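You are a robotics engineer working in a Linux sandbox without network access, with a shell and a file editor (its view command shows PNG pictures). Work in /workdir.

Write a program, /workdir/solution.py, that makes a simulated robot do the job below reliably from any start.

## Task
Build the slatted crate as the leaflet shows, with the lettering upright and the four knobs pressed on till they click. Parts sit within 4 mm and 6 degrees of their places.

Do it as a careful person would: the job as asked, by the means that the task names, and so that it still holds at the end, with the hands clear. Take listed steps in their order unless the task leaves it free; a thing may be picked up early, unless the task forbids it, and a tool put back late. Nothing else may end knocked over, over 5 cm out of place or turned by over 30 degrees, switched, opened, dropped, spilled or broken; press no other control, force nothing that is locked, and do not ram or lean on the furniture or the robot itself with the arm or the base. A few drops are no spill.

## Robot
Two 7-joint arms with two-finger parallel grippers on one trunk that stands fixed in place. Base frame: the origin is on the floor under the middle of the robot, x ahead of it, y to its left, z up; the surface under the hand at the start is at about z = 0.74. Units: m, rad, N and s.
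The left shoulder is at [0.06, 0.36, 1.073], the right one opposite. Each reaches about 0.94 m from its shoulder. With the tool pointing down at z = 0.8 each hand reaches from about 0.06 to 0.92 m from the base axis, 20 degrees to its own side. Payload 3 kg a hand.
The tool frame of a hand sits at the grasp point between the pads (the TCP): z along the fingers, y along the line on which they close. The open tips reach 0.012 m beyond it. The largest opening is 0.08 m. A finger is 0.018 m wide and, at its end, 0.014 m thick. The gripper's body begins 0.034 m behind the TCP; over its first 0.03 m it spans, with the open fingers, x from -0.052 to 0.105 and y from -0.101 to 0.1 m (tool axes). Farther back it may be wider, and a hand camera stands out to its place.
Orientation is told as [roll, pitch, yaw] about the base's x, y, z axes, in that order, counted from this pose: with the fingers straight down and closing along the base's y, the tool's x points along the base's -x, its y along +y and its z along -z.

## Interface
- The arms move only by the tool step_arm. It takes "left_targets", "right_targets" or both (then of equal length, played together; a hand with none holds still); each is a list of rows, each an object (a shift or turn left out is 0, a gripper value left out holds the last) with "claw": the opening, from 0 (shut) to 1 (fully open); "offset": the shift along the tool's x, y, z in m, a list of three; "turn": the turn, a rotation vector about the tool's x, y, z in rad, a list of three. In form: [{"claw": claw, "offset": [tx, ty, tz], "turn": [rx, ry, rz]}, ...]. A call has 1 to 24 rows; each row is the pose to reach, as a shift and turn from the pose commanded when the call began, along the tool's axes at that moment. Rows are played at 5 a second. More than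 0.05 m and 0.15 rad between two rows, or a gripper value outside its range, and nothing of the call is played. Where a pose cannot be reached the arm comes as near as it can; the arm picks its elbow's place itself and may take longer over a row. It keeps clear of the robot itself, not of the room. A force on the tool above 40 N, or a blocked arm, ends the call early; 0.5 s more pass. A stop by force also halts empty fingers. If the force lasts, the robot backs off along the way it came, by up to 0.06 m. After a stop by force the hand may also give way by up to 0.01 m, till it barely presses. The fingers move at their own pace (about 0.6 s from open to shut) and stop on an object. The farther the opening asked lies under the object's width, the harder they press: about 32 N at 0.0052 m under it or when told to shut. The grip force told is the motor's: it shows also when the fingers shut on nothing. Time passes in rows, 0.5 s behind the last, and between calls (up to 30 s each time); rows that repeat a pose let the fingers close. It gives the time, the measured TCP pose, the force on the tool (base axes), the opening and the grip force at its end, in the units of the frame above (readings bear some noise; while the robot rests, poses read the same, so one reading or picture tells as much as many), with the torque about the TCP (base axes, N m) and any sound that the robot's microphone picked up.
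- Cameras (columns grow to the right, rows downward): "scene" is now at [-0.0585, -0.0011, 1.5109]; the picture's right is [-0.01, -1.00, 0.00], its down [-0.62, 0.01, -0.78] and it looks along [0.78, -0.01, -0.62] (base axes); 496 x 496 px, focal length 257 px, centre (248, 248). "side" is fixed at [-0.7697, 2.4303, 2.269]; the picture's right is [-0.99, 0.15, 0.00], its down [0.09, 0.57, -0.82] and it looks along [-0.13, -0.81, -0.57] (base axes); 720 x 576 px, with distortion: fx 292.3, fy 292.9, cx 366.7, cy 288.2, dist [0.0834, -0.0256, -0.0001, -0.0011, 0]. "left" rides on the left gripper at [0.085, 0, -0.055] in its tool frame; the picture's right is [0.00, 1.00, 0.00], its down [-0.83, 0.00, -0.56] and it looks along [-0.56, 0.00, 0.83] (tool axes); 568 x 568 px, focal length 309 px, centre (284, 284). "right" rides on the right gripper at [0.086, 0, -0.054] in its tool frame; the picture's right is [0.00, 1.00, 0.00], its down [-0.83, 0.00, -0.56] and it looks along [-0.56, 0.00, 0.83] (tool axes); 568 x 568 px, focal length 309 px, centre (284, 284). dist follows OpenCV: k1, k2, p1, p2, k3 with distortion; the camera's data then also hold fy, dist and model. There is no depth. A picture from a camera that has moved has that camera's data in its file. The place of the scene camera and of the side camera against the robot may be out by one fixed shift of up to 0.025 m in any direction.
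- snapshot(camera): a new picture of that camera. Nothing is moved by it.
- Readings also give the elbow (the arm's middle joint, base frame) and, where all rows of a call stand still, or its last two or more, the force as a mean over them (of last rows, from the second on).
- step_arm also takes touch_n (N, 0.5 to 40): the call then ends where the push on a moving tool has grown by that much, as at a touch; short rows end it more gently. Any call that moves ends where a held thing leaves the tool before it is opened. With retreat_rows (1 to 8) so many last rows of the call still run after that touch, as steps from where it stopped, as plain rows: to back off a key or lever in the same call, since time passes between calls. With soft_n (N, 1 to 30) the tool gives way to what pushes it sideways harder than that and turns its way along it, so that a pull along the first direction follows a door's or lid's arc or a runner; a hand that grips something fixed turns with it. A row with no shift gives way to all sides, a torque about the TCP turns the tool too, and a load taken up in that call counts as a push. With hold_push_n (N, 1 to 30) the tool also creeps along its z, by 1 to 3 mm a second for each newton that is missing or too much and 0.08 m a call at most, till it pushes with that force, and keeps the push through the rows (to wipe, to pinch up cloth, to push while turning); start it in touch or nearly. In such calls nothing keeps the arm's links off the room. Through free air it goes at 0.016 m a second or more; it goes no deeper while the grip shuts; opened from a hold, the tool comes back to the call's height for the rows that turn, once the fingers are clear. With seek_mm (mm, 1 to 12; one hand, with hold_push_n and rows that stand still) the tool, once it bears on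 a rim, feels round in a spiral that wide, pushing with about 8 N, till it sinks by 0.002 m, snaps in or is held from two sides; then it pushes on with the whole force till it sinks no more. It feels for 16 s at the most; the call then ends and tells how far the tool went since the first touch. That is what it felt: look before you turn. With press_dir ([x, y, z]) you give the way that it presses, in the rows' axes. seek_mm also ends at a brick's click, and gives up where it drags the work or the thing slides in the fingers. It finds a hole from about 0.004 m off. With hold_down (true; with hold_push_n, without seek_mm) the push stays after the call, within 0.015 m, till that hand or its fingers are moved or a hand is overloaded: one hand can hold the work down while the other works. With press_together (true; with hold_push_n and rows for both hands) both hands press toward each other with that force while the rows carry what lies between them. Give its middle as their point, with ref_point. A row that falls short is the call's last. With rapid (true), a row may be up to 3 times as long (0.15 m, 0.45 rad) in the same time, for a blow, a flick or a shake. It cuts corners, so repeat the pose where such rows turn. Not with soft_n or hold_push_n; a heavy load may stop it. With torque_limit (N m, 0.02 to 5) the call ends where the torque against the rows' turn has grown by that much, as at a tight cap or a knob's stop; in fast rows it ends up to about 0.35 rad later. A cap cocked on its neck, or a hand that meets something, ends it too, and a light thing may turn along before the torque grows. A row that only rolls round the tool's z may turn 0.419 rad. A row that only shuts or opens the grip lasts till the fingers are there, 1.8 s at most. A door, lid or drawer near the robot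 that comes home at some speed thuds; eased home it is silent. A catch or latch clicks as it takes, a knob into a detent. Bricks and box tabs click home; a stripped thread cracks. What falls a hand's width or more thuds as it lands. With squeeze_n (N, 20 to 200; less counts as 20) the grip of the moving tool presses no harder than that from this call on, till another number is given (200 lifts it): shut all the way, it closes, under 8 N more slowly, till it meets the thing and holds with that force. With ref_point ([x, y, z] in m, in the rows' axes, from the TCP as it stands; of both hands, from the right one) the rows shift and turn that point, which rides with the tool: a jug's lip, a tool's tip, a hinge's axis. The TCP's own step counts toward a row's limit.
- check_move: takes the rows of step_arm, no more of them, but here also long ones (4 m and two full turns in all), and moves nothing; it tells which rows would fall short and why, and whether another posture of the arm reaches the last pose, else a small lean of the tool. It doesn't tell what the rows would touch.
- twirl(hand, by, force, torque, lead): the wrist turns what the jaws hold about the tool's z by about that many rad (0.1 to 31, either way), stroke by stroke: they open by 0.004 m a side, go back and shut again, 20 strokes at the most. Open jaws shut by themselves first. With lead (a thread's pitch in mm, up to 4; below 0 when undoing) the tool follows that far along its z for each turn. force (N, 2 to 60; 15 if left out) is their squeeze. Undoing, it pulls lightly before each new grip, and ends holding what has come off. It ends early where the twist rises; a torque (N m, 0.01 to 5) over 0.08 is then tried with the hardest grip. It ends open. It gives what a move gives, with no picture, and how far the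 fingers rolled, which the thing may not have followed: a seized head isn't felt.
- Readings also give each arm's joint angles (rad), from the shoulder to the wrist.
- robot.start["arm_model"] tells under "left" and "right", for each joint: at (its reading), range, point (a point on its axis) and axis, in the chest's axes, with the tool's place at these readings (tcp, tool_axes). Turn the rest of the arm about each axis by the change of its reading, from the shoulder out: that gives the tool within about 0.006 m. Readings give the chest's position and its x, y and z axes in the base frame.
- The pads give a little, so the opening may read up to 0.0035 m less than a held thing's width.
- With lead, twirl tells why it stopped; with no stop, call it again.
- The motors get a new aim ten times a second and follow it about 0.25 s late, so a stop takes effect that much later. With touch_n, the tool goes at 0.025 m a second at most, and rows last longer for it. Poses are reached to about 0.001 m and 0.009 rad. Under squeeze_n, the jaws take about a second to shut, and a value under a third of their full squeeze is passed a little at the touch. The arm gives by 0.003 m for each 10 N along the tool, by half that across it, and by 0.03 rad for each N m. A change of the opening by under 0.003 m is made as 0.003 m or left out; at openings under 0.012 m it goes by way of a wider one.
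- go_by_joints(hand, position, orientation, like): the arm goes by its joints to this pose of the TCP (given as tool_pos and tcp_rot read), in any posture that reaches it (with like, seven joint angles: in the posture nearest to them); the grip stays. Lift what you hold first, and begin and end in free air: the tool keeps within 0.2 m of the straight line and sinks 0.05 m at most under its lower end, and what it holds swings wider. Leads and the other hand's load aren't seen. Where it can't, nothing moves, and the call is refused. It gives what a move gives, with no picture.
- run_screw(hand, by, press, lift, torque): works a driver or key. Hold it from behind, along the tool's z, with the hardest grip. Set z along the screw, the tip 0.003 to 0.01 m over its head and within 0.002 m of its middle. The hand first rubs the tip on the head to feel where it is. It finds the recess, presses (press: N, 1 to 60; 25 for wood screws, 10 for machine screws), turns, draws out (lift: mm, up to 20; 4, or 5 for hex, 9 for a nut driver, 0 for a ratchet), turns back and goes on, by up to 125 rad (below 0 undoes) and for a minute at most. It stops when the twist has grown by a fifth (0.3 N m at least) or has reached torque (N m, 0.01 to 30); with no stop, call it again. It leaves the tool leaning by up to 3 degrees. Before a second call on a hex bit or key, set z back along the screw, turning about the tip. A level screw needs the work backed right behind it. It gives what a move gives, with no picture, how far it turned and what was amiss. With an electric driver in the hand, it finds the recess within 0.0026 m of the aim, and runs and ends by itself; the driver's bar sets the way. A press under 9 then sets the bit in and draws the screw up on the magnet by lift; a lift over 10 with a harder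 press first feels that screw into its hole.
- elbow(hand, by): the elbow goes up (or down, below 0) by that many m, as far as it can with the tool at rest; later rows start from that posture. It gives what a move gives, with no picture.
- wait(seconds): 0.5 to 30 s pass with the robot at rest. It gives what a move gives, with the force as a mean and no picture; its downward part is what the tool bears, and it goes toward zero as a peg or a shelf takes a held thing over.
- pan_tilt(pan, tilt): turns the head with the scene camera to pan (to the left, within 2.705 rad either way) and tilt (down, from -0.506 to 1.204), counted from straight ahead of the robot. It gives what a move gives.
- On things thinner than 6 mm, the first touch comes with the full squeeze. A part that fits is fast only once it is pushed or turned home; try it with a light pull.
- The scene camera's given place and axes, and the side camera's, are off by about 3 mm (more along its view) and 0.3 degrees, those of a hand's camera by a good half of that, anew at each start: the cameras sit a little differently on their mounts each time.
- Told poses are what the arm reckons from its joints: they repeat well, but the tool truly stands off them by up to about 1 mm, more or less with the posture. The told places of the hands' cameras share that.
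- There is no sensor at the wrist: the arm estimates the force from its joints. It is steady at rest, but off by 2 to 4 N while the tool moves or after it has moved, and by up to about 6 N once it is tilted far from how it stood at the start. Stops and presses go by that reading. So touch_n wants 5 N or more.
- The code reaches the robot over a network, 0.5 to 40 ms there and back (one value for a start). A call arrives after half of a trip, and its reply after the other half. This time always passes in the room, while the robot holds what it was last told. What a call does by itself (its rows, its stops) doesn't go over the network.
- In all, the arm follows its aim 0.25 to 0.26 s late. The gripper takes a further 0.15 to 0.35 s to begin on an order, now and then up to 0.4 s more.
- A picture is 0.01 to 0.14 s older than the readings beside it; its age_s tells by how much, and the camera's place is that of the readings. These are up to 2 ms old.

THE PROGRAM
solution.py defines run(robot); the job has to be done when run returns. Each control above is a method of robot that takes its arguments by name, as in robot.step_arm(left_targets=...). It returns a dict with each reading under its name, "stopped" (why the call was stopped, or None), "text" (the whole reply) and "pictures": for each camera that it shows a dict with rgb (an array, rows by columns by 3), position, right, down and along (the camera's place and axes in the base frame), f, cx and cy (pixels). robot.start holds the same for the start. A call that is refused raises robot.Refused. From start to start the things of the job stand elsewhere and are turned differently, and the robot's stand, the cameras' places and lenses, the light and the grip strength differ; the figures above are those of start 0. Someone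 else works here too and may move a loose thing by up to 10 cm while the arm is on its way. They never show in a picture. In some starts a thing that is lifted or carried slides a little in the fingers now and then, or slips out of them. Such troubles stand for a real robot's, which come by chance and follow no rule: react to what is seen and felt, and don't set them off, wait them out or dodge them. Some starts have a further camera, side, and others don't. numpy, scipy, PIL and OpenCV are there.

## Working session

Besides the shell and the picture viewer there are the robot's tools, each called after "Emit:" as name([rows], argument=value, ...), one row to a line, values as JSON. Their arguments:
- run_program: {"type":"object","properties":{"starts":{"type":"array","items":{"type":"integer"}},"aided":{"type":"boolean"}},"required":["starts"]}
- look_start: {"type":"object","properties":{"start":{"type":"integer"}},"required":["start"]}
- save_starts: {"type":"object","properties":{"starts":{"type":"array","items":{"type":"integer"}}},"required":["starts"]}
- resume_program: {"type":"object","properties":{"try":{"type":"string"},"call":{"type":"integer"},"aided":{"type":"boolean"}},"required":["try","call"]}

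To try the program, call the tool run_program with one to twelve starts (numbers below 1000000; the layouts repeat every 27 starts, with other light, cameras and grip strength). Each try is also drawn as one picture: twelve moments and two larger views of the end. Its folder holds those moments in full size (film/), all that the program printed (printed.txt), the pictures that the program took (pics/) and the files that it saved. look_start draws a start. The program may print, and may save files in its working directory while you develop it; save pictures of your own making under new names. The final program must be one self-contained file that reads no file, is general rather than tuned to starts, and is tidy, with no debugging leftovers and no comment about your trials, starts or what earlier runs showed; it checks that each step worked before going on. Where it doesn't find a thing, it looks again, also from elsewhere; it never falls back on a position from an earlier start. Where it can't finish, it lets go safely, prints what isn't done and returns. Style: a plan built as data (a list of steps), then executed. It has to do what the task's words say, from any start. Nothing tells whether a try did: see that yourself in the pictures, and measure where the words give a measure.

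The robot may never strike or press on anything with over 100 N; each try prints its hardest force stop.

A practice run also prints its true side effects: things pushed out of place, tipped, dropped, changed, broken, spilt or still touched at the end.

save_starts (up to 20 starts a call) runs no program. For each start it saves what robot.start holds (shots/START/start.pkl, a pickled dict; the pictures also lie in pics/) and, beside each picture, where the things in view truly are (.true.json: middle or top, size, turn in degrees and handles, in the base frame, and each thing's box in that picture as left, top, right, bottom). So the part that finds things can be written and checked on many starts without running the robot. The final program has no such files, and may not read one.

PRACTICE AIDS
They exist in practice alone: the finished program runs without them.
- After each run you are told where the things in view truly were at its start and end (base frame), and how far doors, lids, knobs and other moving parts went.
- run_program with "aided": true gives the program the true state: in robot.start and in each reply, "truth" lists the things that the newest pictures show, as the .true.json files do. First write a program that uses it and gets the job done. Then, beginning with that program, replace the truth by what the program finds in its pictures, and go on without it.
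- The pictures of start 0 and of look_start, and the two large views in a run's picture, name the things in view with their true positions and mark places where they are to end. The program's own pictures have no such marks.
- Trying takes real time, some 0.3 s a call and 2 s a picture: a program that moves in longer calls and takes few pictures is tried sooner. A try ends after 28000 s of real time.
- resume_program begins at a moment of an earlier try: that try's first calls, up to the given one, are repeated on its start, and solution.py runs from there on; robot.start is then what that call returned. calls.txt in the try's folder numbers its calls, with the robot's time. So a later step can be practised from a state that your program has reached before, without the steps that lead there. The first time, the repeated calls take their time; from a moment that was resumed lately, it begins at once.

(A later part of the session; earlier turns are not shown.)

```bash
cd /workdir && cat src/d_arm.py src/g_plan.py src/z_debug.py && sed -n 1,200p src/e_planning.py
```

```text
# ---------------------------------------------------------------- the arms

DOWN = np.diag([-1.0, 1.0, -1.0, 1.0])
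WIDE = 0.08
FULL_SPAN = 0.715


def hand_pose(x, y, z, yaw=0.0, tilt=0.0):
    """Fingers down, turned by yaw, then tilted so that the camera looks farther ahead."""
    return shift(x, y, z) @ turn(z=yaw) @ DOWN @ turn(y=-tilt)


class Arm:
    def __init__(self, robot, name):
        self.robot, self.name = robot, name
        model = robot.start['arm_model'][name]
        self.shoulder = np.add(model['point'][0], robot.start['chest position'])
        self.side = np.sign(self.shoulder[1])
        self.mid_roll = self.side * np.mean(model['range'][6])
        self.rest = hand_pose(0.66, 0.5 * self.side, 1.02, -0.5 * self.side)
        self.tool, self.mount = Frame(np.eye(4)), Frame(NOMINAL_MOUNT)
        self.grip = Frame(np.eye(4), self.tool)
        self.other = self.load = self.grasp = None
        self.heard = ''
        self.note(robot.start)
        self.aim = self.tool.pose

    def order(self, control, **arguments):
        try:
            return getattr(self.robot, control)(**arguments)
        except self.robot.Refused as refusal:
            raise OutOfReach(f'{control} was refused: {refusal}') from refusal

    def note(self, reply):
        angles = Rotation.from_euler('xyz', reply[self.name + '_tcp_rot']).as_rotvec()
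        self.tool.pose = shift(*reply[self.name + '_tool_pos']) @ turn(*angles) @ DOWN
        self.opening = reply[self.name + '_grip_width']
        self.elbow = np.array(reply[self.name + '_elbow'])
        self.twisted = abs(reply[self.name + '_joint angles'][2]) > 1.3
        self.heard += str(reply.get('heard', ''))

    def wrist(self, poses):
        axis = poses[..., :3, 2]
        flange = poses[..., :3, 3] - 0.207 * axis
        return flange + 0.088 * unit(np.cross(axis, np.cross(self.shoulder - flange, axis)))

    @property
    def elbow_swing(self):
        """How far the elbow stands out sideways."""
        aside = unit(np.cross(UP, self.wrist(self.tool.pose) - self.shoulder))
        return abs(aside @ (self.elbow - self.shoulder))

    def posture(self, poses):
        """The span from shoulder to wrist, and how far the wrist is rolled and bent."""
        back = self.shoulder - self.wrist(poses)
        span = norm(back)
        x, y, z = np.moveaxis(np.einsum('...i,...ij->...j', back, poses[..., :3, :3]), -1, 0)
        forearm = np.arccos(np.clip((span ** 2 + 0.3928 ** 2 - 0.3266 ** 2) / (2 * 0.3928 * span), -1, 1)) + 0.21
        return span, np.abs(wrap(np.arctan2(y, x) - self.mid_roll)), np.arccos(-z / span) - forearm

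    def strain(self, poses, leeway=0):
        """0 for easy poses, up to 3 at the end of the arm's reach, infinite beyond its joints."""
        span, roll, bend = self.posture(poses)
        possible = ((0.25 < span) & (span < FULL_SPAN + 3 * MM * leeway) & (roll < 2.6 + 0.15 * leeway)
                    & (bend > -0.4 - 0.1 * leeway))
        return np.where(possible, 3 * ramp(span, 0.685, FULL_SPAN) ** 2 + 0.5 * ramp(roll, 0.5, 2.6) ** 2
                        + 1.5 * ramp(-bend, -0.3, 0.2), np.inf)

    def at_ease(self, pose):
        """Whether the pose is well clear of those that line up two joints, near which the elbow swings out."""
        return self.strain(pose) < 2 and self.posture(pose)[2] > 0.45 and norm((self.wrist(pose) - self.shoulder)[:2]) > 0.4

    def line(self, a, b, step=0.045, angle=0.13):
        """Poses on the straight way from a to b, rolling the way that the wrist can go."""
        ends = []
        for pose in (a, b):
            lean = pose @ DOWN
            yaw = np.arctan2(lean[1, 0] - lean[0, 1], lean[0, 0] + lean[1, 1])
            ahead = self.wrist(pose) - self.shoulder
            easiest = np.arctan2(ahead[1], ahead[0]) + self.mid_roll
            ends.append(np.r_[to_twist(lean @ turn(z=-yaw))[:5], easiest + wrap(yaw - easiest)])
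        change = ends[1] - ends[0]
        count = max(1, int(np.ceil(max(norm(change[:3]) / step, (norm(change[3:5]) + abs(change[5])) / angle))))
        return [shift(*row[:3]) @ turn(*row[3:5]) @ turn(z=row[5]) @ DOWN for row in np.linspace(*ends, count + 1)[1:]]

    def play(self, poses, opening=None, **options):
        """Goes through the poses. Tells why the arm stopped early, or None."""
        claw = {} if opening is None else {'claw': float(np.clip(opening / WIDE, 0, 1))}
        for first in range(0, len(poses), 24):
            batch = poses[first:first + 24]
            twists = [to_twist(inv(self.aim) @ pose).tolist() for pose in batch]
            rows = [{'offset': twist[:3], 'turn': twist[3:], **claw} for twist in twists]
            reply = self.order('step_arm', **{self.name + '_targets': rows}, **options)
            self.note(reply)
            miss = to_twist(inv(batch[-1]) @ self.tool.pose)
            near = norm(miss[:3]) < 1.5 * MM and norm(miss[3:]) < 0.012 and not reply['stopped']
            self.aim = between(batch[-1], self.tool.pose, 0.4 if near else 1.0)
            if self.load and self.opening < 0.45 * self.grasp.width:
                raise Dropped(f'the {self.load.kind} slipped out of the fingers')
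            if reply['stopped']:
                return reply['stopped']
            if 'out of reach' in reply['text'] and (norm(miss[:3]) > 4 * MM or norm(miss[3:]) > 0.04):
                raise OutOfReach(f'the {self.name} hand fell short')
        return None

    def move(self, pose, opening=None, step=0.03, **options):
        return self.play(self.line(self.aim, pose, step) + [pose], opening, **options)

    def raise_elbow(self):
        with suppress(OutOfReach):
            self.note(self.order('elbow', hand=self.name, by=0.1))
            self.aim = self.tool.pose

    def untwist(self):
        """Turns the upper arm back about itself, the hand staying where it is."""
        angles = Rotation.from_matrix((self.aim @ DOWN)[:3, :3]).as_euler('xyz')
        self.note(self.order('go_by_joints', hand=self.name, position=self.aim[:3, 3].tolist(),
                             orientation=angles.tolist(), like=[0, 0, 0, 2.1, 0, 1, 0]))
        self.aim = self.tool.pose

    def set_fingers(self, opening):
        self.play([self.aim] * 3, opening)

    def carry(self, part, grasp):
        """From now on the part rides with the hand; the pads have squared it up between them."""
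        self.grip.pose = from_twist(to_twist(inv(self.tool.pose) @ part.world @ grasp.pose) * [1, 0, 1, 0, 1, 0])
        part.parent, part.pose = self.grip, inv(grasp.held)
        self.load, self.grasp = part, grasp

    @property
    def hold(self):
        """The hand's pose in the frame of its load."""
        return inv(self.grip.pose @ self.load.pose)

    def bodies(self):
        return hand_bodies(Frame(self.tool.pose), self.opening)

    def load_at(self, pose):
        return [Body(self.load.kind, pose @ inv(self.hold))] if self.load else []

    def look(self, past=()):
        picture = self.order('snapshot', camera=self.name)['pictures'][self.name]
        axes = Rotation.from_matrix(np.c_[picture['right'], picture['down'], picture['along']]).as_rotvec()
        pose = turn(*axes) @ inv(NOMINAL_MOUNT)
        pose[:3, 3] = self.tool.pose[:3, 3]
        self.tool.pose = pose
        return View(picture, Frame(pose), self.mount, [*self.bodies()[:3], *self.other.bodies(), *past])


# ---------------------------------------------------------------- the plan

Step = namedtuple('Step', 'title action arguments', defaults=[()])
ATTEMPTS = 6


def make_plan():
    fitting = [Step(f'fit {kind} {number}', Builder.fit_part, (kind, number))
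               for kind, places in PLACES.items() for number in range(1, len(places) + 1)]
    return [Step('find the parts', Builder.survey),
            Step('make room for the crate', Builder.make_room),
            fitting[0],
            Step('pull the crate within reach', Builder.pull_crate),
            *fitting[1:3],
            Step('push far parts into the open', Builder.poke_out),
            *fitting[3:],
            Step('put the racks back', Builder.put_racks_back),
            Step('take the hands away', Builder.finish)]


def carry_out(builder, step):
    """Tells whether the step worked, at once or after recovering from troubles."""
    for attempt in range(ATTEMPTS):
        try:
            if attempt:
                builder.recover()
            step.action(builder, *step.arguments)
            return True
        except Trouble as trouble:
            print(f'{step.title}: {trouble}')
    return False


def run(robot):
    builder, plan = Builder(robot), make_plan()
    for index, step in enumerate(plan):
        if not carry_out(builder, step):
            builder.give_up()
            print('Not done:', ', '.join(step.title for step in plan[index:-1]))
            return
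    print('The crate is built.')


_plain_run = run


def _install_probes(log, cases):
    import io, pickle, types

    class Packer(pickle.Pickler):
        def persistent_id(self, obj):
            if isinstance(obj, View):
                return 'view', obj.index, obj.tool, obj.mount, obj.hands
            if isinstance(obj, type) and globals().get(obj.__name__) is obj and obj.__module__ == Frame.__module__:
                return 'class', obj.__name__
            if hasattr(type(obj), 'Refused'):
                return ('robot',)

    def pack(thing):
        out = io.BytesIO()
        Packer(out).dump(thing)

    look, init, held = Arm.look, Builder.__init__, []

    def numbered(arm, **kw):
        view = look(arm, **kw)
        view.index = len(log) - 1
        return view

    def remembered(builder, robot):
        init(builder, robot)
        held.append(builder)

    Arm.look, Builder.__init__ = numbered, remembered

    def probe(owner, name):
        plain = getattr(owner, name)

        def probed(*args, **kw):
            case = [len(log) - 1, name, pack((held[-1], args, kw)), 'raised']
            cases.append(case)
            case[3] = result = plain(*args, **kw)
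            return result
        setattr(owner, name, probed)

    for name in ('confirm', 'track_down', 'locate'):
        probe(Scene, name)
    for name in ('check_seat', 'measure_load', 'make_room', 'fit_part', 'recover', 'finish', 'fetch', 'pass_on', 'inspect'):
        if hasattr(Builder, name):
            probe(Builder, name) if name not in ('fetch', 'pass_on') else None


def run(robot):
    import pickle, traceback

    def strip(reply):
        return {k: ({c: {a: b for a, b in p.items() if a != 'rgb'} for c, p in v.items()} if k == 'pictures' else v)
                for k, v in reply.items()}

    log, cases = [('start', {}, strip(robot.start))], []
    _install_probes(log, cases)

    class Recorder:
        start, Refused = robot.start, robot.Refused

        def __getattr__(self, name):
            def call(**arguments):
                try:
                    reply = getattr(robot, name)(**arguments)
                except robot.Refused as error:
                    log.append((name, arguments, {'refused': str(error)}))
                    raise
                log.append((name, arguments, strip(reply)))
                return reply
            return call

    try:
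        _plain_run(Recorder())
    except Exception:
        print(traceback.format_exc()[-400:])
    finally:
        pickle.dump(log, open('log.pkl', 'wb'))
        pickle.dump(cases, open('cases.pkl', 'wb'))


# ---------------------------------------------------------------- choosing grasps, paths and spots

# Between two near posts the hand has no room to go all the way down: the slat slides the last bit.
SLIDES_HOME = {'short plain slat': 15 * MM}
FIRM = 3.0  # grasps that cost more serve to move a part, but not to fit it
CLEAR = 12 * MM
UPRIGHT, ON_SIDE, ON_HEAD = 1, 0, -1
FORKED = 0.07  # the opening for pushing with both fingers

# A grasp's poses are the hand's in the part's frame: as it comes, and once the pads have squared the part up.
Grasp = namedtuple('Grasp', 'pose held width opening cost')
Way = namedtuple('Way', 'cost arm part grasp goal')
Shove = namedtuple('Shove', 'cost arm thing goal start end opening on_top')
Stick = namedtuple('Stick', 'points width')


def grasp_fan(kind, sides, width, lengths, heights, best_length=0, skews=(0,), twists=(0,)):
    """Grasps from each of the sides (which are alike): along the part, at a depth, tilted, skewed, wide or narrow."""
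    hand = hand_bodies(None, width * MM)[2:]
    found = []
    for x, (depth, z), tilt in itertools.product({*lengths, *(-x for x in lengths)}, enumerate(heights),
                                                 (0, 10, -10, 18, -18, 26, -26, 35, -35, 45, -45)):
        pose = hand_pose(x * MM, 0, z * MM, tilt=tilt * DEG)
        cost = ((abs(x) - best_length) / 32) ** 2 + (tilt / 24) ** 2 + 0.4 * depth
        if within(hand, apply(inv(sides[0] @ pose), SHAPES[kind].skin), 3 * MM).any():
            continue
        for side, skew, twist, room in itertools.product(sides, skews, twists, (18, 11)):
            coming = side @ shift(z=(z - 6) * MM) @ turn(skew * DEG, 0, twist * DEG) @ shift(z=(6 - z) * MM) @ pose
            extra = (18 - room) / 14 + (abs(skew) + abs(twist)) / 6
            found.append(Grasp(coming, side @ pose, width * MM, (width + room) * MM, cost + extra))
    return found


@lru_cache(maxsize=None)
def grasps(kind, skews=(0,), flip=0.0):
    """Ways to hold an upright part from above."""
    high = SHAPES[kind].high / MM
    heights = {'post': (83, 74, 60), 'knob': (5, 8), 'bar': (7.5, 10.5)}.get(kind, (8, 12))
    lengths = [x for x in (0, 13, 26, 38, 54, 70) if x == 0 or x + 10 < high[0]]
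    sides = [turn(x=flip) @ spin for spin in spins(kind)]
    return grasp_fan(kind, sides, 24 if kind == 'knob' else 2 * high[1], lengths, heights, skews=skews)


@lru_cache(maxsize=None)
def any_grasps(kind):
    """Ways to hold a part however it lies."""
    def sides(*turns):
        return [spin @ side @ turn(z=angle) for spin in spins(kind) for side in turns for angle in (0, np.pi)]

    skews, half = (0, 9, -9, 18, -18), SHAPES[kind].high[0] / MM
    if kind == 'knob':
        odd = (grasp_fan(kind, sides(turn(y=np.pi / 2)), 24, (0, 4), (4.5, 7), twists=(0, 18, -18))
               + grasp_fan(kind, sides(turn(x=np.pi / 2)), 20.6, [0], (4.5, 7), twists=(0, 18, -18))
               + grasps(kind, flip=np.pi))
    elif kind == 'post':
        odd = grasp_fan(kind, sides(shift(z=45 * MM) @ turn(y=np.pi / 2)), 26, (0, 15, 30), (1, 4.5), 15, skews)
    elif kind == 'bar':
        odd = grasp_fan(kind, sides(turn(x=np.pi / 2)), 12, (0, 25, 50, 75), (4, 9), 50, skews)
    else:
        lengths = np.linspace(0, half - 34, int(half / 20))
        odd = (grasp_fan(kind, sides(turn(x=np.pi / 2)), 34, lengths, (5, 10.2, 12.5), 45, skews)
               + grasp_fan(kind, sides(turn(x=np.pi / 2)), 44, [half - 10], (5, 10.2, 12.5), 45, skews)
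               + grasps(kind, flip=np.pi))
    return odd + grasps(kind, (0,) if kind in ('knob', 'post') else skews)


@lru_cache(maxsize=32)
def hand_points(opening):
    """Points on the fingers, and on the rest of the hand."""
    skins = [body.skin for body in hand_bodies(None, opening)]
    return np.vstack(skins[:2]), np.vstack(skins[2:])


def wrist_points(arm, pose):
    return arm.wrist(pose) + np.vstack([circle(75, -20), circle(45, -65), [[0, 0, -75]]]) * MM


def cramp(arm, pose, opening, relief, leeway=0):
    """0 where the hand has room, 1 where it is tight, infinite where it would touch something."""
    fingers, palm = (apply(pose, points) for points in hand_points(opening))
    palm = np.vstack([palm, wrist_points(arm, pose)])
    if (relief.gap(fingers, (1.5 - 1.5 * leeway) * MM) < (0.9 - 2 * leeway) * MM
            or relief.gap(palm, (4.5 - 3 * leeway) * MM) < (3 - 2 * leeway) * MM):
        return np.inf
    return float(relief.gap(fingers, 4.5 * MM) < 0.9 * MM or relief.gap(palm, 9 * MM) < 7 * MM)


def best_way(arms, part, goals, relief, lift=0.05, options=None):
    """The easiest grasp that works both where the part is and at one of its goal poses, or None."""
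    options = options or [grasp for grasp in grasps(part.kind) if grasp.cost <= FIRM]
    poses = np.array([part.world, *goals])[:, None] @ np.array([grasp.pose for grasp in options])
    best = None
    for arm in arms:
        strain = np.maximum(arm.strain(poses), arm.strain(raised(poses, lift)))
        costs = strain[0] + strain[1:] + [grasp.cost for grasp in options]
        room = lru_cache(maxsize=None)(lambda i, j, arm=arm: cramp(arm, poses[i, j], options[j].opening, relief))
        for i, j in zip(*np.unravel_index(np.argsort(costs, None), costs.shape)):
            to_beat = cost_or_infinity(best)
            if costs[i, j] >= to_beat:
                break
            if costs[i, j] + room(0, j) < to_beat and costs[i, j] + room(0, j) + room(i + 1, j) < to_beat:
                best = Way(costs[i, j] + room(0, j) + room(i + 1, j), arm, part, options[j], goals[i])
    return best


def level_grasps(part):
    """The grasps that come from above, with both fingers at about the same height, as the part lies."""
    up = part.world[2, :3]
    return [grasp for grasp in any_grasps(part.kind)
            if up @ grasp.pose[:3, 2] < -0.6 and abs(up @ grasp.pose[:3, 1]) < np.sin(28 * DEG)]


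def ways_to_lift(arms, part, relief):
    """The ways to take a part from where it lies, the easiest first; of like grasps only the best."""
    options = level_grasps(part)
    poses = part.world @ np.reshape([grasp.pose for grasp in options], (-1, 4, 4))
    own = 4 * np.abs(poses[:, 2, 1]) + [grasp.cost for grasp in options]
    costs = np.array([np.maximum(arm.strain(poses), arm.strain(raised(poses, 0.05))) + own for arm in arms])
    queue = [(cost, False, i, j) for (i, j), cost in np.ndenumerate(costs) if cost < np.inf]
    heapq.heapify(queue)
    offered = set()
    while queue and queue[0][0] < np.inf:
        cost, checked, i, j = heapq.heappop(queue)
        grasp = options[j]
        likes = (i, *grasp.held[2].round(4), round(norm(grasp.held[:2, 3]), 4),
                 round(grasp.held[:2, 3] @ grasp.held[:2, 2], 4))
        if likes not in offered and checked:
            offered.add(likes)
            yield Way(cost, arms[i], part, grasp, None)
        elif likes not in offered:
            heapq.heappush(queue, (cost + cramp(arms[i], poses[j], grasp.opening, relief), True, i, j))


def lifting_cost(arms, part, relief):
    """A rating of the poses that a lying part can be slid to: how hard it is to pick up there, with room to spare."""
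    options = [grasp for grasp in level_grasps(part) if grasp.opening > grasp.width + 15 * MM
               and apply(part.world, grasp.pose[:3, 3])[2] > TABLE_Z + 13 * MM]
    holds, own = np.reshape([grasp.pose for grasp in options], (-1, 4, 4)), [grasp.cost for grasp in options]

    def rating(pose):
        costs = np.array([2 * arm.strain(pose @ holds) + own for arm in arms])
        for i, j in zip(*np.unravel_index(np.argsort(costs, None)[:60], costs.shape)):
            if costs[i, j] < np.inf and cramp(arms[i], pose @ holds[j], options[j].opening, relief) < np.inf:
                return costs[i, j]
        return np.inf

    return rating


def handiest(arm, hold, opening, goals, relief):
    """Of the goals for a part that is held so, the index of the one that is reached most easily, or None."""
    poses = np.reshape(goals, (-1, 4, 4)) @ hold
    costs = np.maximum(arm.strain(poses, 1), arm.strain(raised(poses, 0.05), 1))
    costs = [cost + cramp(arm, pose, opening, relief, 1) if cost < np.inf else cost for cost, pose in zip(costs, poses)]
    return np.argmin(costs) if min(costs, default=np.inf) < np.inf else None


def meeting_pose(giver, hold, grasp):
    """A pose in the air at which one hand can hold a part while the other takes it, or None."""
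    backs = [apply(pose, [0, 0, -0.2]) for pose in (hold, grasp.pose)]
    middle = (hold[:3, 3] + grasp.pose[:3, 3]) / 2
    across = unit(backs[0] - backs[1]) * giver.side
    ahead = unit(np.cross(across, np.mean(backs, 0) - middle + MM * hold[:3, 1]))
    frame = np.vstack([np.c_[ahead, across, np.cross(ahead, across), middle], [0, 0, 0, 1]])
    turns = np.array(list(itertools.product((0, -0.35, 0.35), repeat=3)))
    poses = np.array([shift(0.64, 0, 1.02) @ turn(*angles) for angles in turns]) @ inv(frame)
    costs = 2 * norm(turns) + sum(arm.strain(poses @ pose @ shift(z=back)) for back in (0, -0.05)
                                  for arm, pose in ((giver, hold), (giver.other, grasp.pose)))
    return poses[np.argmin(costs)] if costs.min() < np.inf else None


def cost_or_infinity(way):
    return way.cost if way else np.inf


def cheapest(ways):
    return min(ways, key=cost_or_infinity, default=None)


def at_height(pose, height):
    return raised(pose, height - pose[2, 3])


def clear_height(arm, pose, opening, relief):
    """The lowest height at which the hand, so turned, passes over everything with its load."""
    points = np.vstack([apply(pose, np.vstack(hand_points(round(opening, 3)))), wrist_points(arm, pose),
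                        *(load.skin for load in arm.load_at(pose))])
    return pose[2, 3] - relief.gap(points, CLEAR) + CLEAR


def lifted(arm, pose, opening, relief):
    return at_height(pose, max(pose[2, 3], clear_height(arm, pose, opening, relief)))


def upright_leg(a, b):
    return norm(a[:2, 3] - b[:2, 3]) < 0.1 * MM and np.allclose(a[:3, :3], b[:3, :3], atol=1e-4)
```

```bash
cd /workdir && sed -n 200,560p src/e_planning.py
```

```text
def route(arm, goal, opening, relief):
    """Corners of a free path for the hand: up, across and down, nearer the shoulder if need be."""
    def drawn_in(pose, distance):
        return lifted(arm, shift(*unit((arm.shoulder - pose[:3, 3])[:2]) * distance) @ pose, opening, relief)

    for first, second in sorted(itertools.product((0, 0.05, 0.12, 0.22), repeat=2), key=sum):
        stops = [drawn_in(arm.aim, 0), drawn_in(arm.aim, first), drawn_in(goal, second), drawn_in(goal, 0)]
        corners = [arm.aim, stops[0]]
        for a, b in zip(stops, stops[1:]):
            line = arm.line(a, b, CLEAR, 0.1)
            needed = [clear_height(arm, pose, opening, relief) for pose in line]
            if any(pose[2, 3] < height - 3 * MM for pose, height in zip(line, needed)):
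                corners += [at_height(pose, max(pose[2, 3], *needed)) for pose in (a, b)]
            corners.append(b)
        corners.append(goal)
        corners = [b for a, b, c in zip(corners, corners[1:], corners[2:]) if not upright_leg(a, c)] + [goal]
        poses = [pose for a, b in zip([arm.aim] + corners, corners) for pose in arm.line(a, b)]
        if np.isfinite(arm.strain(np.array(poses), leeway=1)).all():
            return corners
    raise OutOfReach(f'the {arm.name} hand has no free way')


def viewpoint(target, distance, bearing, tilt):
    """The pose of a hand whose camera looks at the target."""
    hand = hand_pose(0, 0, 0, bearing, tilt)
    return shift(*target - apply(hand @ NOMINAL_MOUNT, [0, 0, distance])) @ hand


def watching_pose(watcher, part, relief):
    """Where a hand's camera sees most of the part, out of the other hand's way down."""
    def bulk(arm, pose):
        return np.vstack([apply(pose, np.vstack(hand_points(WIDE))[::4]), wrist_points(arm, pose)])

    busy = np.vstack([bulk(watcher.other, watcher.other.aim), part.skin])
    busy = cKDTree(np.vstack([busy - [0, 0, drop] for drop in (0, 0.06, 0.12)]))
    forearm = cKDTree(np.linspace(watcher.other.elbow, watcher.other.wrist(watcher.other.aim), 20))
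    scores = []
    for distance, bearing, tilt in itertools.product((0.32, 0.37, 0.43, 0.5), (30, 45, 60, 75, 90), (20, 32)):
        pose = viewpoint(part.middle - [0, 0, 0.02], distance, -watcher.side * bearing * DEG, tilt * DEG)
        if (watcher.strain(pose) < 2 and clear_height(watcher, pose, WIDE, relief) < pose[2, 3]
                and busy.query(bulk(watcher, pose))[0].min() > 0.055
                and forearm.query(bulk(watcher, pose))[0].min() > 0.125):
            unseen = out_of_sight(apply(pose, NOMINAL_MOUNT[:3, 3]), part.skin[::3], watcher.other.bodies()).mean()
            scores.append((unseen + 1.5 * distance + abs(bearing - 60) / 300 + tilt / 200, pose))
    return min(scores, key=lambda score: score[0], default=(0, None))[1]


def peeping_pose(arm, pose, opening, thing, scene, relief):
    """A pose in the clear over the given one, or beside that, from which the hand's camera sees the thing."""
    def drawback(option):
        blockers = hand_bodies(Frame(option), opening)[:3] + arm.load_at(option) + scene.all('leaflet')
        unseen = out_of_sight(apply(option, NOMINAL_MOUNT[:3, 3]), thing.skin[::3], blockers).mean()
        return 10 * max(unseen, 0.1) + 20 * norm(option[:3, 3] - pose[:3, 3]) + arm.strain(option, 1) / 3

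    options = [pose @ shift(0, aside, back) for aside in (0, 0.025, -0.025, 0.05, -0.05) for back in (0, -0.04)]
    return min((raised(lifted(arm, option, opening, relief), 0.015) for option in options), key=drawback)


def circuit(arm, point, scene, relief, count=5):
    """Poses from which a hand's camera sees the point from all the sides that it can get to."""
    poses = [viewpoint(point, distance, bearing * DEG, tilt * DEG) @ shift(y=aside)
             for bearing in range(-150, 151, 30) for distance in (0.25, 0.29, 0.33) for tilt in (-25, -10, 5, 20)
             for aside in ((0.08, -0.08) if arm.load else [0])]
    poses = [pose for pose in poses if arm.at_ease(pose) and clear_height(arm, pose, WIDE, relief) < pose[2, 3]
             and not out_of_sight(apply(pose, NOMINAL_MOUNT[:3, 3]), point[None], scene.all('leaflet'))[0]]
    sides = [unit(apply(pose, NOMINAL_MOUNT[:3, 3]) - point) for pose in poses]
    chosen = []
    for _ in range(min(count, len(poses))):
        chosen.append(np.argmax([min((norm(side - sides[i]) for i in chosen), default=side[2]).round(3)
                                 for side in sides]))
    return [poses[i] for i in sorted(set(chosen))]


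def slides(pose, distance, step, angle, angle_step):
    """Poses on the table round the given one."""
    steps = np.arange(-(distance // step), distance // step + 1) * step
    turns = [pose @ turn(z=a) for a in np.arange(-angle, angle + 1, angle_step) * DEG]
    moves = [shift(x, y) for x in steps for y in steps if np.hypot(x, y) <= distance]
    return (np.array(moves)[:, None] @ np.array(turns)).reshape(-1, 4, 4)


def slides_on_table(thing, goals, table):
    """The goals at which the thing juts out over the table's edge no more than it does now."""
    return goals[table.inset(spread(goals, thing.shape.corners)).min(1) > min(0, table.inset(thing.skin).min() - MM)]


def effort(pose, goals):
    """How far a thing's rim has to slide to reach each goal."""
    corners = square(100, 0) * MM
    return norm(spread(goals, corners) - apply(pose, corners)).mean(1)


def best_slide(thing, goals, costs, relief, margin, surcharge=lambda goal: 0):
    """The cheapest goal that the thing can be slid to without meeting anything."""
    foot = apply(inv(thing.pose), thing.skin[thing.skin[:, 2] < TABLE_Z + 3 * MM] + [0, 0, 4 * MM]) * 0.96
    best, least = thing.pose, np.inf
    for i in np.argsort(costs):
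        if costs[i] >= least:
            break
        stays = np.allclose(goals[i], thing.pose)
        if stays or relief.gap(apply(goals[i], foot), margin) > 0:
            cost = costs[i] + surcharge(goals[i])
            if cost < least and (stays or relief.gap(spread(sweep(thing.pose, goals[i]), foot), 4.5 * MM).min() > 0):
                best, least = goals[i], cost
    return best


def sweep(a, b):
    return np.array([between(a, b, share) for share in np.linspace(0.1, 1, 10)])


def by_nearness(arms, thing):
    return sorted(arms, key=lambda arm: norm(arm.shoulder - thing.middle))


def work_spot(scene, arms):
    """Where the crate should stand for both hands to reach it and have room round it."""
    floor = scene.floor
    fixed = Relief([body for body in scene.others([floor]) if body.kind in FIXTURES], scene.table)
    hand_room = np.vstack([oblong(-60, 60, -174, 174, 80), oblong(-209, 209, -50, 50, 80),
                           oblong(-165, 165, -130, 130, 120), oblong(-126, 126, -91, 91, 15)]) * MM
    goals = slides(floor.pose, 0.26, 0.01, 90, 7.5)
    goals = goals[fixed.gap(spread(goals, hand_room), CLEAR) > CLEAR]
    inset = scene.table.inset(spread(goals, floor.shape.corners)).min(1)
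    goals, inset = goals[inset > -6 * MM], inset[inset > -6 * MM]
    costs = 25 * effort(floor.pose, goals) + 2 * ramp(-inset, -15 * MM, 6 * MM)
    for part in scene.loose():
        local = (part.skin[::5, :2] - goals[:, None, :2, 3]) @ goals[:, :2, :2]
        movable = any(ways_to_lift(arms, part, scene.relief([part])))
        costs += (np.abs(local) < floor.shape.high[:2] + 20 * MM).all(2).any(1) * (0.7 if movable else 15)
    for rack, spots, height, tilt in (('post rack', CORNERS, 140, 14), ('long rack', LONG_SIDES + SHORT_SIDES, 55, 0)):
        holds = np.array([spin @ hand_pose(0, 0, 0, tilt=t * DEG) for t in (0, tilt, -tilt) for spin in spins('post')])
        near, far = by_nearness(arms, scene.all(rack)[0])
        for place in crate_places(spots, height):
            poses = (goals @ place)[:, None] @ holds
            costs += np.minimum((near.strain(poses) + np.repeat([0, 2, 2], 4)).min(1),
                                far.strain(poses[:, :4]).min(1) + 12)
    return best_slide(floor, goals, costs, fixed, 18 * MM)


def straying(poses, home):
    """How far a thing is from its home, as a share of what is allowed: 5 cm or 30 degrees."""
    turned = wrap(np.arctan2(poses[..., 1, 0], poses[..., 0, 0]) - yaw_of(home))
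    return np.maximum(norm(poses[..., :2, 3] - home[:2, 3]) / 0.05, np.abs(turned) / (30 * DEG))


def way_to_slide(scene, arms, thing, goal):
    """The easiest grasp of a part that sits in the thing, for sliding the thing to the goal; or None."""
    group, ways = scene.group(thing), []
    around = scene.relief(group)
    for part in group[1:]:
        own = Relief([body for body in group if body is not part], None)
        options = [grasp for grasp in grasps(part.kind) if grasp.cost <= FIRM and part.kind != 'knob'
                   and cramp(arms[0], part.world @ grasp.pose, grasp.opening, own) < np.inf]
        ways += [best_way(arms, part, [goal @ part.pose], around, 0, options)] if options else []
    return cheapest(ways)


def towing_path(thing, part, goal):
    """Poses of a part by which the thing is slid to the goal; a post is turned farther by its play in the hole."""
    lever, move = (part.world - thing.pose)[:3, 3], (goal @ part.pose - part.world)[:3, 3]
    trailing = np.cross(lever, move)[2] / (norm(lever[:2]) ** 2 + norm(thing.shape.high[:2]) ** 2 / 3)
    play = (part.kind == 'post') * (2 if thing.kind == 'floor' else 8) * DEG
    extra = np.clip(2 * (wrap(yaw_of(goal) - yaw_of(thing.pose)) - trailing), -play, play)
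    shares = np.linspace(0, 1, int(thing.apart(thing.pose, goal) / (5 * MM)) + 2)
    stages = [(0, 0.5), *((share, 1) for share in shares), (1, 1), (1, 0.5), (1, 0)]
    return [between(thing.pose, goal, share) @ part.pose @ turn(z=extra * turned) for share, turned in stages]


def rack_spot(scene, arms, rack, home):
    """Where a rack should stand for its parts to be within reach; for its last part, near its home."""
    arm, parts = by_nearness(arms, rack)[0], scene.group(rack)[1:]
    relief = scene.relief(scene.group(rack))
    goals = np.vstack([[rack.pose], slides(home, 40 * MM, 8 * MM, 24, 8)])
    if len(parts) > 1:
        goals = np.vstack([goals, slides(rack.pose, 0.12, 0.02, 60, 15)])
    goals = slides_on_table(rack, goals, scene.table)
    work = effort(rack.pose, goals)
    costs = 25 * work + 1.5 * (work > MM) + (straying(goals, home) > 0.9) * (2 if len(parts) > 1 else 12)
    options = [grasp for grasp in grasps(parts[0].kind)[::2] if grasp.cost <= FIRM]
    holds = np.array([grasp.pose for grasp in options])

    def ease(poses):
        return arm.strain(poses[..., None, :, :] @ holds) + [grasp.cost for grasp in options]

    def crowding(goal):
        total = 0
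        for part in parts:
            plain = np.minimum(ease(goal @ part.pose), 30)
            roomy = (plain[j] for j in np.argsort(plain)[:24] if plain[j] < 30
                     and cramp(arm, goal @ part.pose @ holds[j], options[j].opening, relief) == 0)
            total += next(roomy, 30) - plain.min()
        return total + (0 if np.allclose(goal, rack.pose) or way_to_slide(scene, arms, rack, goal) else np.inf)

    for part in scene.loose():
        if not any(ways_to_lift(arms, part, scene.relief([part, *parts]))):
            local = (part.skin[::9, :2] - goals[:, None, :2, 3]) @ goals[:, :2, :2]
            costs += 14 * ramp(-norm(np.maximum(np.abs(local) - rack.shape.high[:2], 0)).mean(1), -0.17, -0.03)
    for part in parts:
        costs += np.minimum(ease(goals @ part.pose).min(1), 30)
    return best_slide(rack, goals, costs, relief, 9 * MM, crowding)


def room_giving(scene, arms, thing, part):
    """A rating of the poses of a rack or of the crate by the room left to pick up the part; None if it is no help."""
    group = scene.group(thing)
    ways = list(itertools.islice(ways_to_lift(arms, part, scene.relief([part, *group])), 12))
    hands = [apply(part.world @ way.grasp.pose, np.vstack(hand_points(way.grasp.opening))[::3]) for way in ways]
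    own = Relief(group, None)

    def rating(pose):
        return next((way.cost for way, hand in zip(ways, hands)
                     if own.gap(apply(thing.pose @ inv(pose), hand), CLEAR) > 0), np.inf)

    return rating if ways else None


def finished_crate(pose):
    floor = Body('floor', pose)
    return [floor] + [Body(kind, place, floor) for kind in PLACES for place in PLACES[kind]]


def resting_poses(arm, part, hold, attitude, table, relief):
    """Where a part that is held so can be left on free table in that attitude; the best first."""
    def lean(pose):
        if attitude != ON_SIDE:
            return np.arccos(np.clip(attitude * pose[2, 2], -1, 1))
        return np.arccos(min(1, norm(pose[2, :2]) if part.kind == 'knob' else np.abs(pose[2, :2]).max()))

    pose = min((hand_pose(0, 0, 0, tilt=tilt * DEG) @ inv(hold) for tilt in range(-48, 29)), key=lean)
    if lean(pose) > 22 * DEG:
        return []
    pose = pose if part.kind == 'knob' else part.levelled(pose)
    pose = shift(*-pose[:2, 3], TABLE_Z - apply(pose, part.shape.points)[:, 2].min()) @ pose
    spots = slides(shift(*table.pose[:2, 3]), 0.6, 0.025, 0, 1)
    spots = spots[(table.inset(spots[:, :3, 3]) > 0.035) & (relief.gaps(spots[:, :3, 3], 0.036) > -TABLE_Z - MM)]
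    around = np.vstack([circle(70, 28), circle(120, 45), circle(160, 110)]) * MM + TABLE_Z * UP
    costs = (3 * norm(spots[:, :2, 3] - part.middle[:2]) + 6 * (relief.gaps(spread(spots, around), 0.018) < 0).mean(1)
             + (0.5 if attitude == UPRIGHT else 3) * ramp(-table.inset(spots[:, :3, 3]), -0.12, -0.03))
    yaws = np.array([turn(z=yaw * DEG) @ pose for yaw in range(0, 360, 30)])
    poses = (spots[:, None] @ yaws).reshape(-1, 4, 4)
    costs = np.repeat(costs, len(yaws)) + np.maximum(arm.strain(poses @ hold), arm.strain(raised(poses, 0.05) @ hold))
    poses = poses[np.argsort(costs)[:np.isfinite(costs).sum()]]
    outline = spread(poses, part.shape.skin[::11])
    outline[..., 2] = TABLE_Z + MM
    return poses[(table.inset(outline).min(1) > 25 * MM) & (relief.gap(outline, 27 * MM) > 0)]


# ---------------------------------------------------------------- pushing things over the table

class Shover:
    """Plans straight strokes for a lying thing: from behind, with the fingers or a stick, or by its top."""

    def __init__(self, arms, thing, table, relief, stick=None):
        self.arms, self.thing, self.table, self.relief, self.stick = arms, thing, table, relief, stick
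        self.points = thing.shape.core[relief.gaps(apply(thing.pose, thing.shape.core)) > 0][::3]
        self.inset = min(0.045, table.inset(thing.middle) - MM)
        self.hands = []
        for yaw, tilt, opening in itertools.product(range(0, 360, 30), (0, -30, -55) if stick else (0, -15, -28, -42),
                                                    [stick.width] if stick else (0, FORKED)):
            hand = hand_pose(0, 0, 0, yaw * DEG, tilt * DEG)
            tips = apply(hand, stick.points if stick else hand_points(opening)[0])
            low = tips[tips[:, 2] < tips[:, 2].min() + np.ptp(thing.skin[:, 2])]
            hand = shift(-low[:, 0].max(), -low[low[:, 2] < low[:, 2].min() + 10 * MM, 1].mean(), 2.5 * MM - low[:, 2].min()) @ hand
            self.hands.append((yaw % 180, tilt, opening, hand))

    def goals(self, pose, heading, angle):
        """The poses that the thing can take on the way in that heading, turned by the angle."""
        middle = apply(pose, self.thing.shape.middle)
        for length in np.arange(1, 21) * 8 * MM:
            share = min(1, length / (0.09 * abs(angle) + MM))
            end = middle + length * turn(z=heading)[:3, 0]
            goal = shift(*end) @ turn(z=angle * share) @ shift(*-middle) @ pose
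            if (self.relief.gaps(apply(goal, self.points)) < -MM).any() or self.table.inset(end) < self.inset:
                return
            if share == 1:
                yield length, goal

    def techniques(self, pose, heading, angle, lengths, goal):
        """Costs for each length, opening, whether on top, the hand's first pose, and how far it goes."""
        thing = Body(self.thing.kind, pose)
        frame = shift(*thing.middle[:2], thing.skin[:, 2].min()) @ turn(z=heading)
        before, after = (apply(inv(frame) @ at, thing.shape.skin) for at in (pose, goal))
        ridge = before[norm(before[:, :2]) < 12 * MM, 2].max()
        slips = np.minimum(lengths, 0.6 * np.ptp(before[:, 0]))
        for yaw, tilt, opening, hand in self.hands:
            forked = opening == FORKED
            if (yaw == 0 and np.ptp(after[:, 1]) > 0.12 if forked
                    else not angle and (yaw == 90 or (yaw == 0 and thing.kind != 'knob'))):
                behind = before[np.abs(before[:, 1]) < opening / 2 + 20 * MM, 0].min() - 4 * MM
                yield (20 * lengths + abs(tilt) / 40 + (3 if forked else 5), opening, False,
                       frame @ shift(behind) @ hand, lengths - lengths[0] + after[:, 0].min() - behind)
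            if not (angle or opening or thing.kind in (*SLOTS, 'knob')):
                tip = apply(hand, [9 * MM * np.sign(tilt), 0, 12 * MM])
                for back in (0.3, 0, -0.2):
                    start = frame @ shift(*[-back * np.ptp(before[:, 0]), 0, ridge + 1.5 * MM] - tip) @ hand
                    yield (20 * lengths + abs(tilt) / 40 + 6 - 3 * back + 3 * lengths / slips, 0, True,
                           start, slips * (1.4 + 2 * back))

    def strokes(self, pose):
        """For each goal of a stroke from that pose, the ways to make it that are in reach, the cheapest first."""
        axis = pose[:3, np.argmax(self.thing.shape.high)]
        moves = (itertools.product(range(0, 360, 15), [0]) if self.thing.kind == 'knob'
                 else itertools.product(range(0, 360, 90), (0, 12, -12, 24, -24)))
        for heading, angle in np.array(list(moves)) * DEG:
            heading += angle + np.arctan2(axis[1], axis[0])
            goals = dict(self.goals(pose, heading, angle))
            ways = {length: [] for length in goals}
            techniques = self.techniques(pose, heading, angle, np.array([*goals]), goals[min(goals)]) if goals else []
            for (costs, opening, on_top, start, travel), arm in itertools.product(techniques, self.arms):
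                poses = np.tile(start, (len(goals) + 1, 1, 1))
                poses[1:, :3, 3] += np.outer(travel, turn(z=heading)[:3, 0])
                strain = arm.strain(np.array([poses, raised(poses, 0.05)])).max(0)
                for (length, goal), cost, end in zip(goals.items(), costs + strain[0] + strain[1:], poses[1:]):
                    if cost < np.inf:
                        ways[length].append(Shove(cost, arm, self.thing, goal, start, end, opening, on_top))
            yield from (sorted(options, key=cost_or_infinity) for options in ways.values() if options)

    def has_room(self, way):
        return all(cramp(way.arm, pose, way.opening, self.relief) < np.inf
                   and not (self.stick and self.relief.gap(apply(pose, self.stick.points), 1.5 * MM) < MM)
                   for pose in (way.start, way.end, (way.start + way.end) / 2))

    def first_stroke(self, rating, patience=120):
        """The first of the strokes that bring the thing most cheaply to a pose with a good rating, or None."""
        def cell(pose, size):
            return (*np.round(pose[:2, 3] / size), round(yaw_of(pose @ inv(self.thing.pose)) / (6 * DEG)))

        def go_on(pose, spent, first):
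            left.add(cell(pose, 24 * MM))
            for options in self.strokes(pose):
                heapq.heappush(queue, (spent + options[0].cost, next(order), spent, first, options))

        queue, order, left, rated = [], itertools.count(), set(), set()
        best, least = None, np.inf
        go_on(self.thing.pose, 0, None)
        while queue and queue[0][0] < least:
            _, _, spent, first, options = heapq.heappop(queue)
            goal = options[0].goal
            way = None if cell(goal, 6 * MM) in rated else next(filter(self.has_room, options[:30]), None)
            if way:
                rated.add(cell(goal, 6 * MM))
                total = spent + way.cost + rating(goal)
                if total < least:
                    best, least = first or way, total
                if cell(goal, 24 * MM) not in left and len(left) < (8 if best else patience):
                    go_on(goal, spent + way.cost, first or way)
        return best
```

```bash
cd /workdir && sed -n 1,300p src/f_skills.py
```

```text
# ---------------------------------------------------------------- doing the work

IN_HAND = slack((8, 0.5, 8), (0.4, 10, 0.4))
KNOB_IN_HAND = slack((3, 0.5, 3), 0.4)
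TOUCH = 7
HAND_GAP = 0.022
MOVES = 12


def lookouts(arm):
    side = arm.side
    return [hand_pose(0.58, 0.33 * side, 1.05, 0, 0.12), hand_pose(0.73, 0.48 * side, 1.04, -1.57 * side),
            hand_pose(0.70, 0.22 * side, 1.0, -1.57 * side), hand_pose(0.58, 0.08 * side, 0.97, -0.2 * side)]


class Builder:
    def __init__(self, robot):
        self.arms = left, right = Arm(robot, 'left'), Arm(robot, 'right')
        left.other, right.other = right, left
        self.scene = Scene()
        self.homes = {}
        self.spot = None
        self.missing = []

    # ---- moving

    @property
    def loaded(self):
        return next((arm for arm in self.arms if arm.load), None)

    def relief(self, *without):
        return self.scene.relief([*without, *(arm.load for arm in self.arms)])

    def above(self, arm, pose, opening):
        return lifted(arm, pose, opening, self.relief())

    def fly(self, arm, goal, opening=None):
        """Goes by a free path; empty fingers take the given opening once they are in the clear."""
        opening = None if arm.load else opening
        corners = [arm.aim] + route(arm, goal, max(arm.opening, opening or 0), self.relief())
        legs = [arm.line(a, b, 0.02 if upright_leg(a, b) else 0.04) + [b] for a, b in zip(corners, corners[1:])]
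        rises_first = opening is not None and len(legs) > 1 and corners[1][2, 3] > corners[0][2, 3] + 3 * MM
        stopped = rises_first and arm.play(legs.pop(0))
        if stopped or arm.play([pose for leg in legs for pose in leg] + [goal], opening):
            raise OutOfReach(f'the {arm.name} hand met something on its way')
        if arm.elbow_swing > 0.09:
            arm.raise_elbow()

    def park(self, arm):
        if arm.twisted:
            self.fly(arm, hand_pose(0.62, 0.36 * arm.side, 1.06))
            arm.untwist()
        if norm(arm.aim[:3, 3] - arm.rest[:3, 3]) > 0.02:
            self.fly(arm, arm.rest, WIDE)

    def travel(self, arm, goal, opening=None):
        self.park(arm.other)
        if arm.twisted:
            self.park(arm)
        self.fly(arm, goal, opening)

    def withdraw(self, arm):
        arm.move(self.above(arm, arm.aim, arm.opening), step=0.012)

    # ---- looking

    def watch(self, watcher, part):
        """A picture of a part that the other hand is busy with."""
        pose = watching_pose(watcher, part, self.relief())
        if pose is not None and norm(pose[:3, 3] - watcher.aim[:3, 3]) > 0.06:
            with suppress(OutOfReach):
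                self.fly(watcher, pose, WIDE)
        return watcher.look()

    def look_from(self, arm, poses):
        views = []
        for pose in poses:
            with suppress(OutOfReach):
                self.travel(arm, self.above(arm, pose, WIDE), WIDE)
            views.append(arm.look(past=arm.load_at(arm.tool.pose)))
        return views

    def look_closely(self, point):
        arm = min(self.arms, key=lambda arm: norm(arm.shoulder - point))
        return self.look_from(arm, circuit(arm, point, self.scene, self.relief()) or lookouts(arm))

    def look_around(self):
        return [view for arm in self.arms for view in self.look_from(arm, lookouts(arm))]

    def search(self, part):
        """Looks for a missing part: round its last place, if it had one, and in between all over the table."""
        scene, finds = self.scene, []
        for enough in (0.7, 0.6, 0):
            if finds or part.pose is None:
                part.parent, part.pose = None, scene.table.pose
                scene.track_down(self.look_around(), part, 0.6)
            views = self.look_closely(np.r_[part.middle[:2], min(part.middle[2], TABLE_Z + 0.03)])
            for fixture in (*scene.racks, scene.floor):
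                if norm(fixture.middle - part.middle) < 0.22:
                    scene.confirm(views, fixture)
            finds.append((scene.track_down(views, part, 0.15), part.parent, part.pose))
            likeness, part.parent, part.pose = max(finds, key=lambda find: find[0])
            if likeness > enough:
                break
        if likeness > 0.45:
            scene.bodies.append(part)
        return likeness > 0.45

    def lose(self, part):
        part.attach(None)
        self.scene.bodies.remove(part)
        self.missing.append(part)

    def refind(self, thing, views, guesses=()):
        """Measures a thing anew, looking round for it if need be. Tells whether it was where it had been."""
        group = self.scene.group(thing)
        if self.scene.confirm(views, thing, guesses):
            return True
        if thing.kind not in FIXTURES:
            self.lose(thing)
        elif not self.scene.locate(views, group):
            self.scene.locate(self.look_around(), group)
        return False

    def check(self, part, views):
        thing = part.chain()[-1]
        before = thing.pose
        if not self.refind(thing, views) or thing.apart(before, thing.pose) > 10 * MM:
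            if thing.kind in SLOTS:
                self.homes[thing] = thing.pose @ inv(before) @ self.homes[thing]
            raise Trouble(f'the {thing.kind} is not where it was')
        self.check_upright(part, views)

    @staticmethod
    def check_upright(part, views):
        if part.world[2, 2] > 0.9 and uprightness(views, part) < -0.25:
            part.pose = part.pose @ turn(x=np.pi)
            raise Trouble(f'the {part.kind} is upside down')

    def measure_load(self, arm, views, holder=None, play=IN_HAND):
        """Measures how the load sits in the fingers, together with the thing that is to take it."""
        part = arm.load
        free = {arm.grip: KNOB_IN_HAND if part.kind == 'knob' else play, **{view.tool: BETWEEN_ARMS for view in views[1:]}}
        if holder:
            self.check(holder, views)
        self.scene.fit_held(views, part, free, arm.grip)
        if holder:
            fit(views, [part, *self.scene.group(holder)], {**free, holder: resting(holder.pose)}, self.scene.bodies)
        if part.kind != 'knob':
            self.check_upright(part, views)

    # ---- holding things

    def hover(self, way):
        """Has a close look from just over the part; gives the hand's pose for the grasp."""
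        arm, part, grasp = way.arm, way.part, way.grasp
        self.travel(arm, raised(self.above(arm, part.world @ grasp.pose, grasp.opening), 0.015), grasp.opening)
        self.check(part, [arm.look()])
        return part.world @ grasp.pose

    @staticmethod
    def close_on(arm, part, grasp, pose):
        if arm.move(pose, step=0.005, touch_n=TOUCH) and norm(arm.tool.pose[:3, 3] - pose[:3, 3]) > 3 * MM:
            raise Trouble(f'the fingers met something on their way to the {part.kind}')
        arm.set_fingers(0)
        if abs(arm.opening - grasp.width) > 3 * MM:
            arm.set_fingers(grasp.opening)
            raise Trouble(f'the fingers did not close on the {part.kind}')

    def take_hold(self, way):
        arm, part, grasp, pose = way.arm, way.part, way.grasp, self.hover(way)
        arm.move(raised(self.above(arm, pose, grasp.opening), -6 * MM), grasp.opening, step=0.012)
        try:
            self.close_on(arm, part, grasp, pose)
        except Trouble:
            self.lose(part)
            raise

    def pick_up(self, way):
        self.take_hold(way)
        way.arm.carry(way.part, way.grasp)
        way.arm.move(raised(way.arm.aim, 0.028), step=0.006)

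    @staticmethod
    def let_go(arm):
        arm.load.attach(None)
        arm.load = None
        arm.set_fingers(arm.grasp.opening)

    def slide(self, thing, goal):
        """Slides a rack or the crate, held by one of the parts that stand in it. Tells whether there was need to."""
        if thing.apart(thing.pose, goal) < 8 * MM:
            return False
        way = way_to_slide(self.scene, self.arms, thing, goal)
        if not way:
            raise Trouble(f'there is no hold by which to slide the {thing.kind}')
        self.take_hold(way)
        arm = way.arm
        hold = inv(way.part.world) @ arm.aim
        arm.play([pose @ hold for pose in towing_path(thing, way.part, goal)], touch_n=20)
        thing.pose = thing.levelled(arm.tool.pose @ inv(way.part.pose @ hold))
        arm.set_fingers(way.grasp.opening)
        self.fly(arm, raised(self.above(arm, arm.aim, WIDE), 0.03), WIDE)
        views = [arm.look(), self.watch(arm.other, thing)] if thing.kind == 'floor' else [arm.look()]
        swung = [way.part.world @ turn(z=angle * DEG) @ inv(way.part.pose) for angle in (3, -3, 6, -6, 9, -9)]
        self.refind(thing, views, swung)
        if thing.apart(thing.pose, goal) > 20 * MM:
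            raise Trouble(f'the {thing.kind} did not follow the hand')
        return True

    def shove(self, way):
        """Pushes or draws a lying thing over the table, and sees where it has got to."""
        arm, thing, opening = way.arm, way.thing, way.opening
        before, planned = thing.pose, thing.middle
        self.travel(arm, peeping_pose(arm, way.start, opening, thing, self.scene, self.relief()), opening)
        self.check(thing, [arm.look()])
        start, stroke = shift(*thing.middle - planned) @ way.start, (way.end - way.start)[:3, 3]
        self.fly(arm, self.above(arm, start, opening))
        arm.move(raised(self.above(arm, start, opening), -6 * MM), step=0.008)
        touched = arm.move(raised(start, -5 * MM * way.on_top), step=0.002, touch_n=TOUCH)
        start = raised(arm.tool.pose, -1.5 * MM if way.on_top else MM * bool(touched))
        arm.move(shift(*stroke) @ start, step=0.004, touch_n=20)
        arm.move(shift(*-3 * MM * unit(stroke)) @ raised(arm.tool.pose, 5 * MM), step=0.003)
        thing.pose = between(before, way.goal, min(1, norm(stroke) / norm((way.goal - before)[:3, 3])))
        self.withdraw(arm)
        with suppress(OutOfReach):
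            back = raised(arm.aim @ shift(z=-0.04), 0.025)
            self.fly(arm, peeping_pose(arm, back, WIDE, thing, self.scene, self.relief()), WIDE)
        if not self.refind(thing, [arm.look()], [before, *sweep(before, thing.pose)]):
            raise Trouble(f'the {thing.kind} did not go where it was pushed')

    def shove_free(self, part, arms=None, stick=None, relief=None):
        """The stroke, if any, that helps a part to where it can be picked up."""
        relief = relief or self.relief(part)
        shover = Shover(arms or by_nearness(self.arms, part)[:1], part, self.scene.table, relief, stick)
        return shover.first_stroke(lifting_cost(self.arms, part, relief))

    # ---- what can be done with a part in the hand

    def insert(self, arm, holder, place):
        """Lowers the load into a place of the crate or of a rack; if it meets a rim, measures and tries anew."""
        part = arm.load
        sinks = SLIDES_HOME.get(part.kind, 0) * (holder.kind == 'floor')
        self.travel(arm, self.above(arm, holder.pose @ place @ arm.hold, arm.opening))
        for nudge in np.vstack([[0, 0], NUDGES]) * 1.5 * MM:
            self.measure_load(arm, [self.watch(arm.other, part), arm.look()][::-1], holder)
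            if handiest(arm, arm.hold, arm.grasp.opening, holder.pose @ place, self.relief()) is None:
                raise Trouble(f'the {part.kind} has shifted in the fingers')
            seated = holder.pose @ place @ shift(*nudge) @ arm.hold
            over = self.above(arm, seated, arm.opening)
            try:
                home = self.lower(arm, over, seated)
            except OutOfReach:
                self.park(arm.other)
                home = self.lower(arm, over, seated)
            if home:
                break
            arm.move(over, step=0.01)
        else:
            raise Trouble(f'the {part.kind} does not go into its place')
        self.let_go(arm)
        part.parent, part.pose = holder, raised(place, -sinks)
        self.withdraw(arm)
        if holder.kind == 'floor' and part.kind != 'knob':
            self.check_seat(part, [arm.look(), arm.other.look()])

    @staticmethod
    def lower(arm, over, seated):
        """Goes down by touch, and presses a knob on till it snaps. Tells whether the load is home."""
        def height():
            return arm.tool.pose[2, 3] - seated[2, 3]

        arm.move(raised(over, -6 * MM), step=0.01)
        arm.heard = ''
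        arm.move(raised(seated, -2 * MM), step=0.004, touch_n=TOUCH)
        if arm.load.kind == 'knob' and height() < 6 * MM:
            for depth, force in ((12 * MM, 22), (24 * MM, 34)):
                arm.move(raised(seated, -depth), step=0.0015, touch_n=force)
                if 'snap' in arm.heard or 'click' in arm.heard:
                    return True
        return height() < (0.5 if arm.load.kind == 'knob' else 2) * MM

    def check_seat(self, part, views):
        place = part.pose
        free = {part: slack(2, 2), **{view.tool: BETWEEN_ARMS for view in views}}
        fit(views, self.scene.group(part.parent), free, self.scene.bodies)
        likeness = self.scene.likeness(views, [part])
        off = apply(part.pose, part.shape.corners) - apply(place, part.shape.corners)
        part.pose = place
        if likeness < 0.35 or max(off[:, 2].max(), norm(off[:, :2]).max()) > 3.5 * MM:
            self.lose(part)
            raise Trouble(f'the {part.kind} is not seen in its place')

    def set_down(self, arm, pose):
        part = arm.load
        self.travel(arm, self.above(arm, pose @ arm.hold, arm.opening))
        self.measure_load(arm, [arm.look()])
        arm.move(raised(self.above(arm, pose @ arm.hold, arm.opening), -6 * MM), step=0.01)
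```

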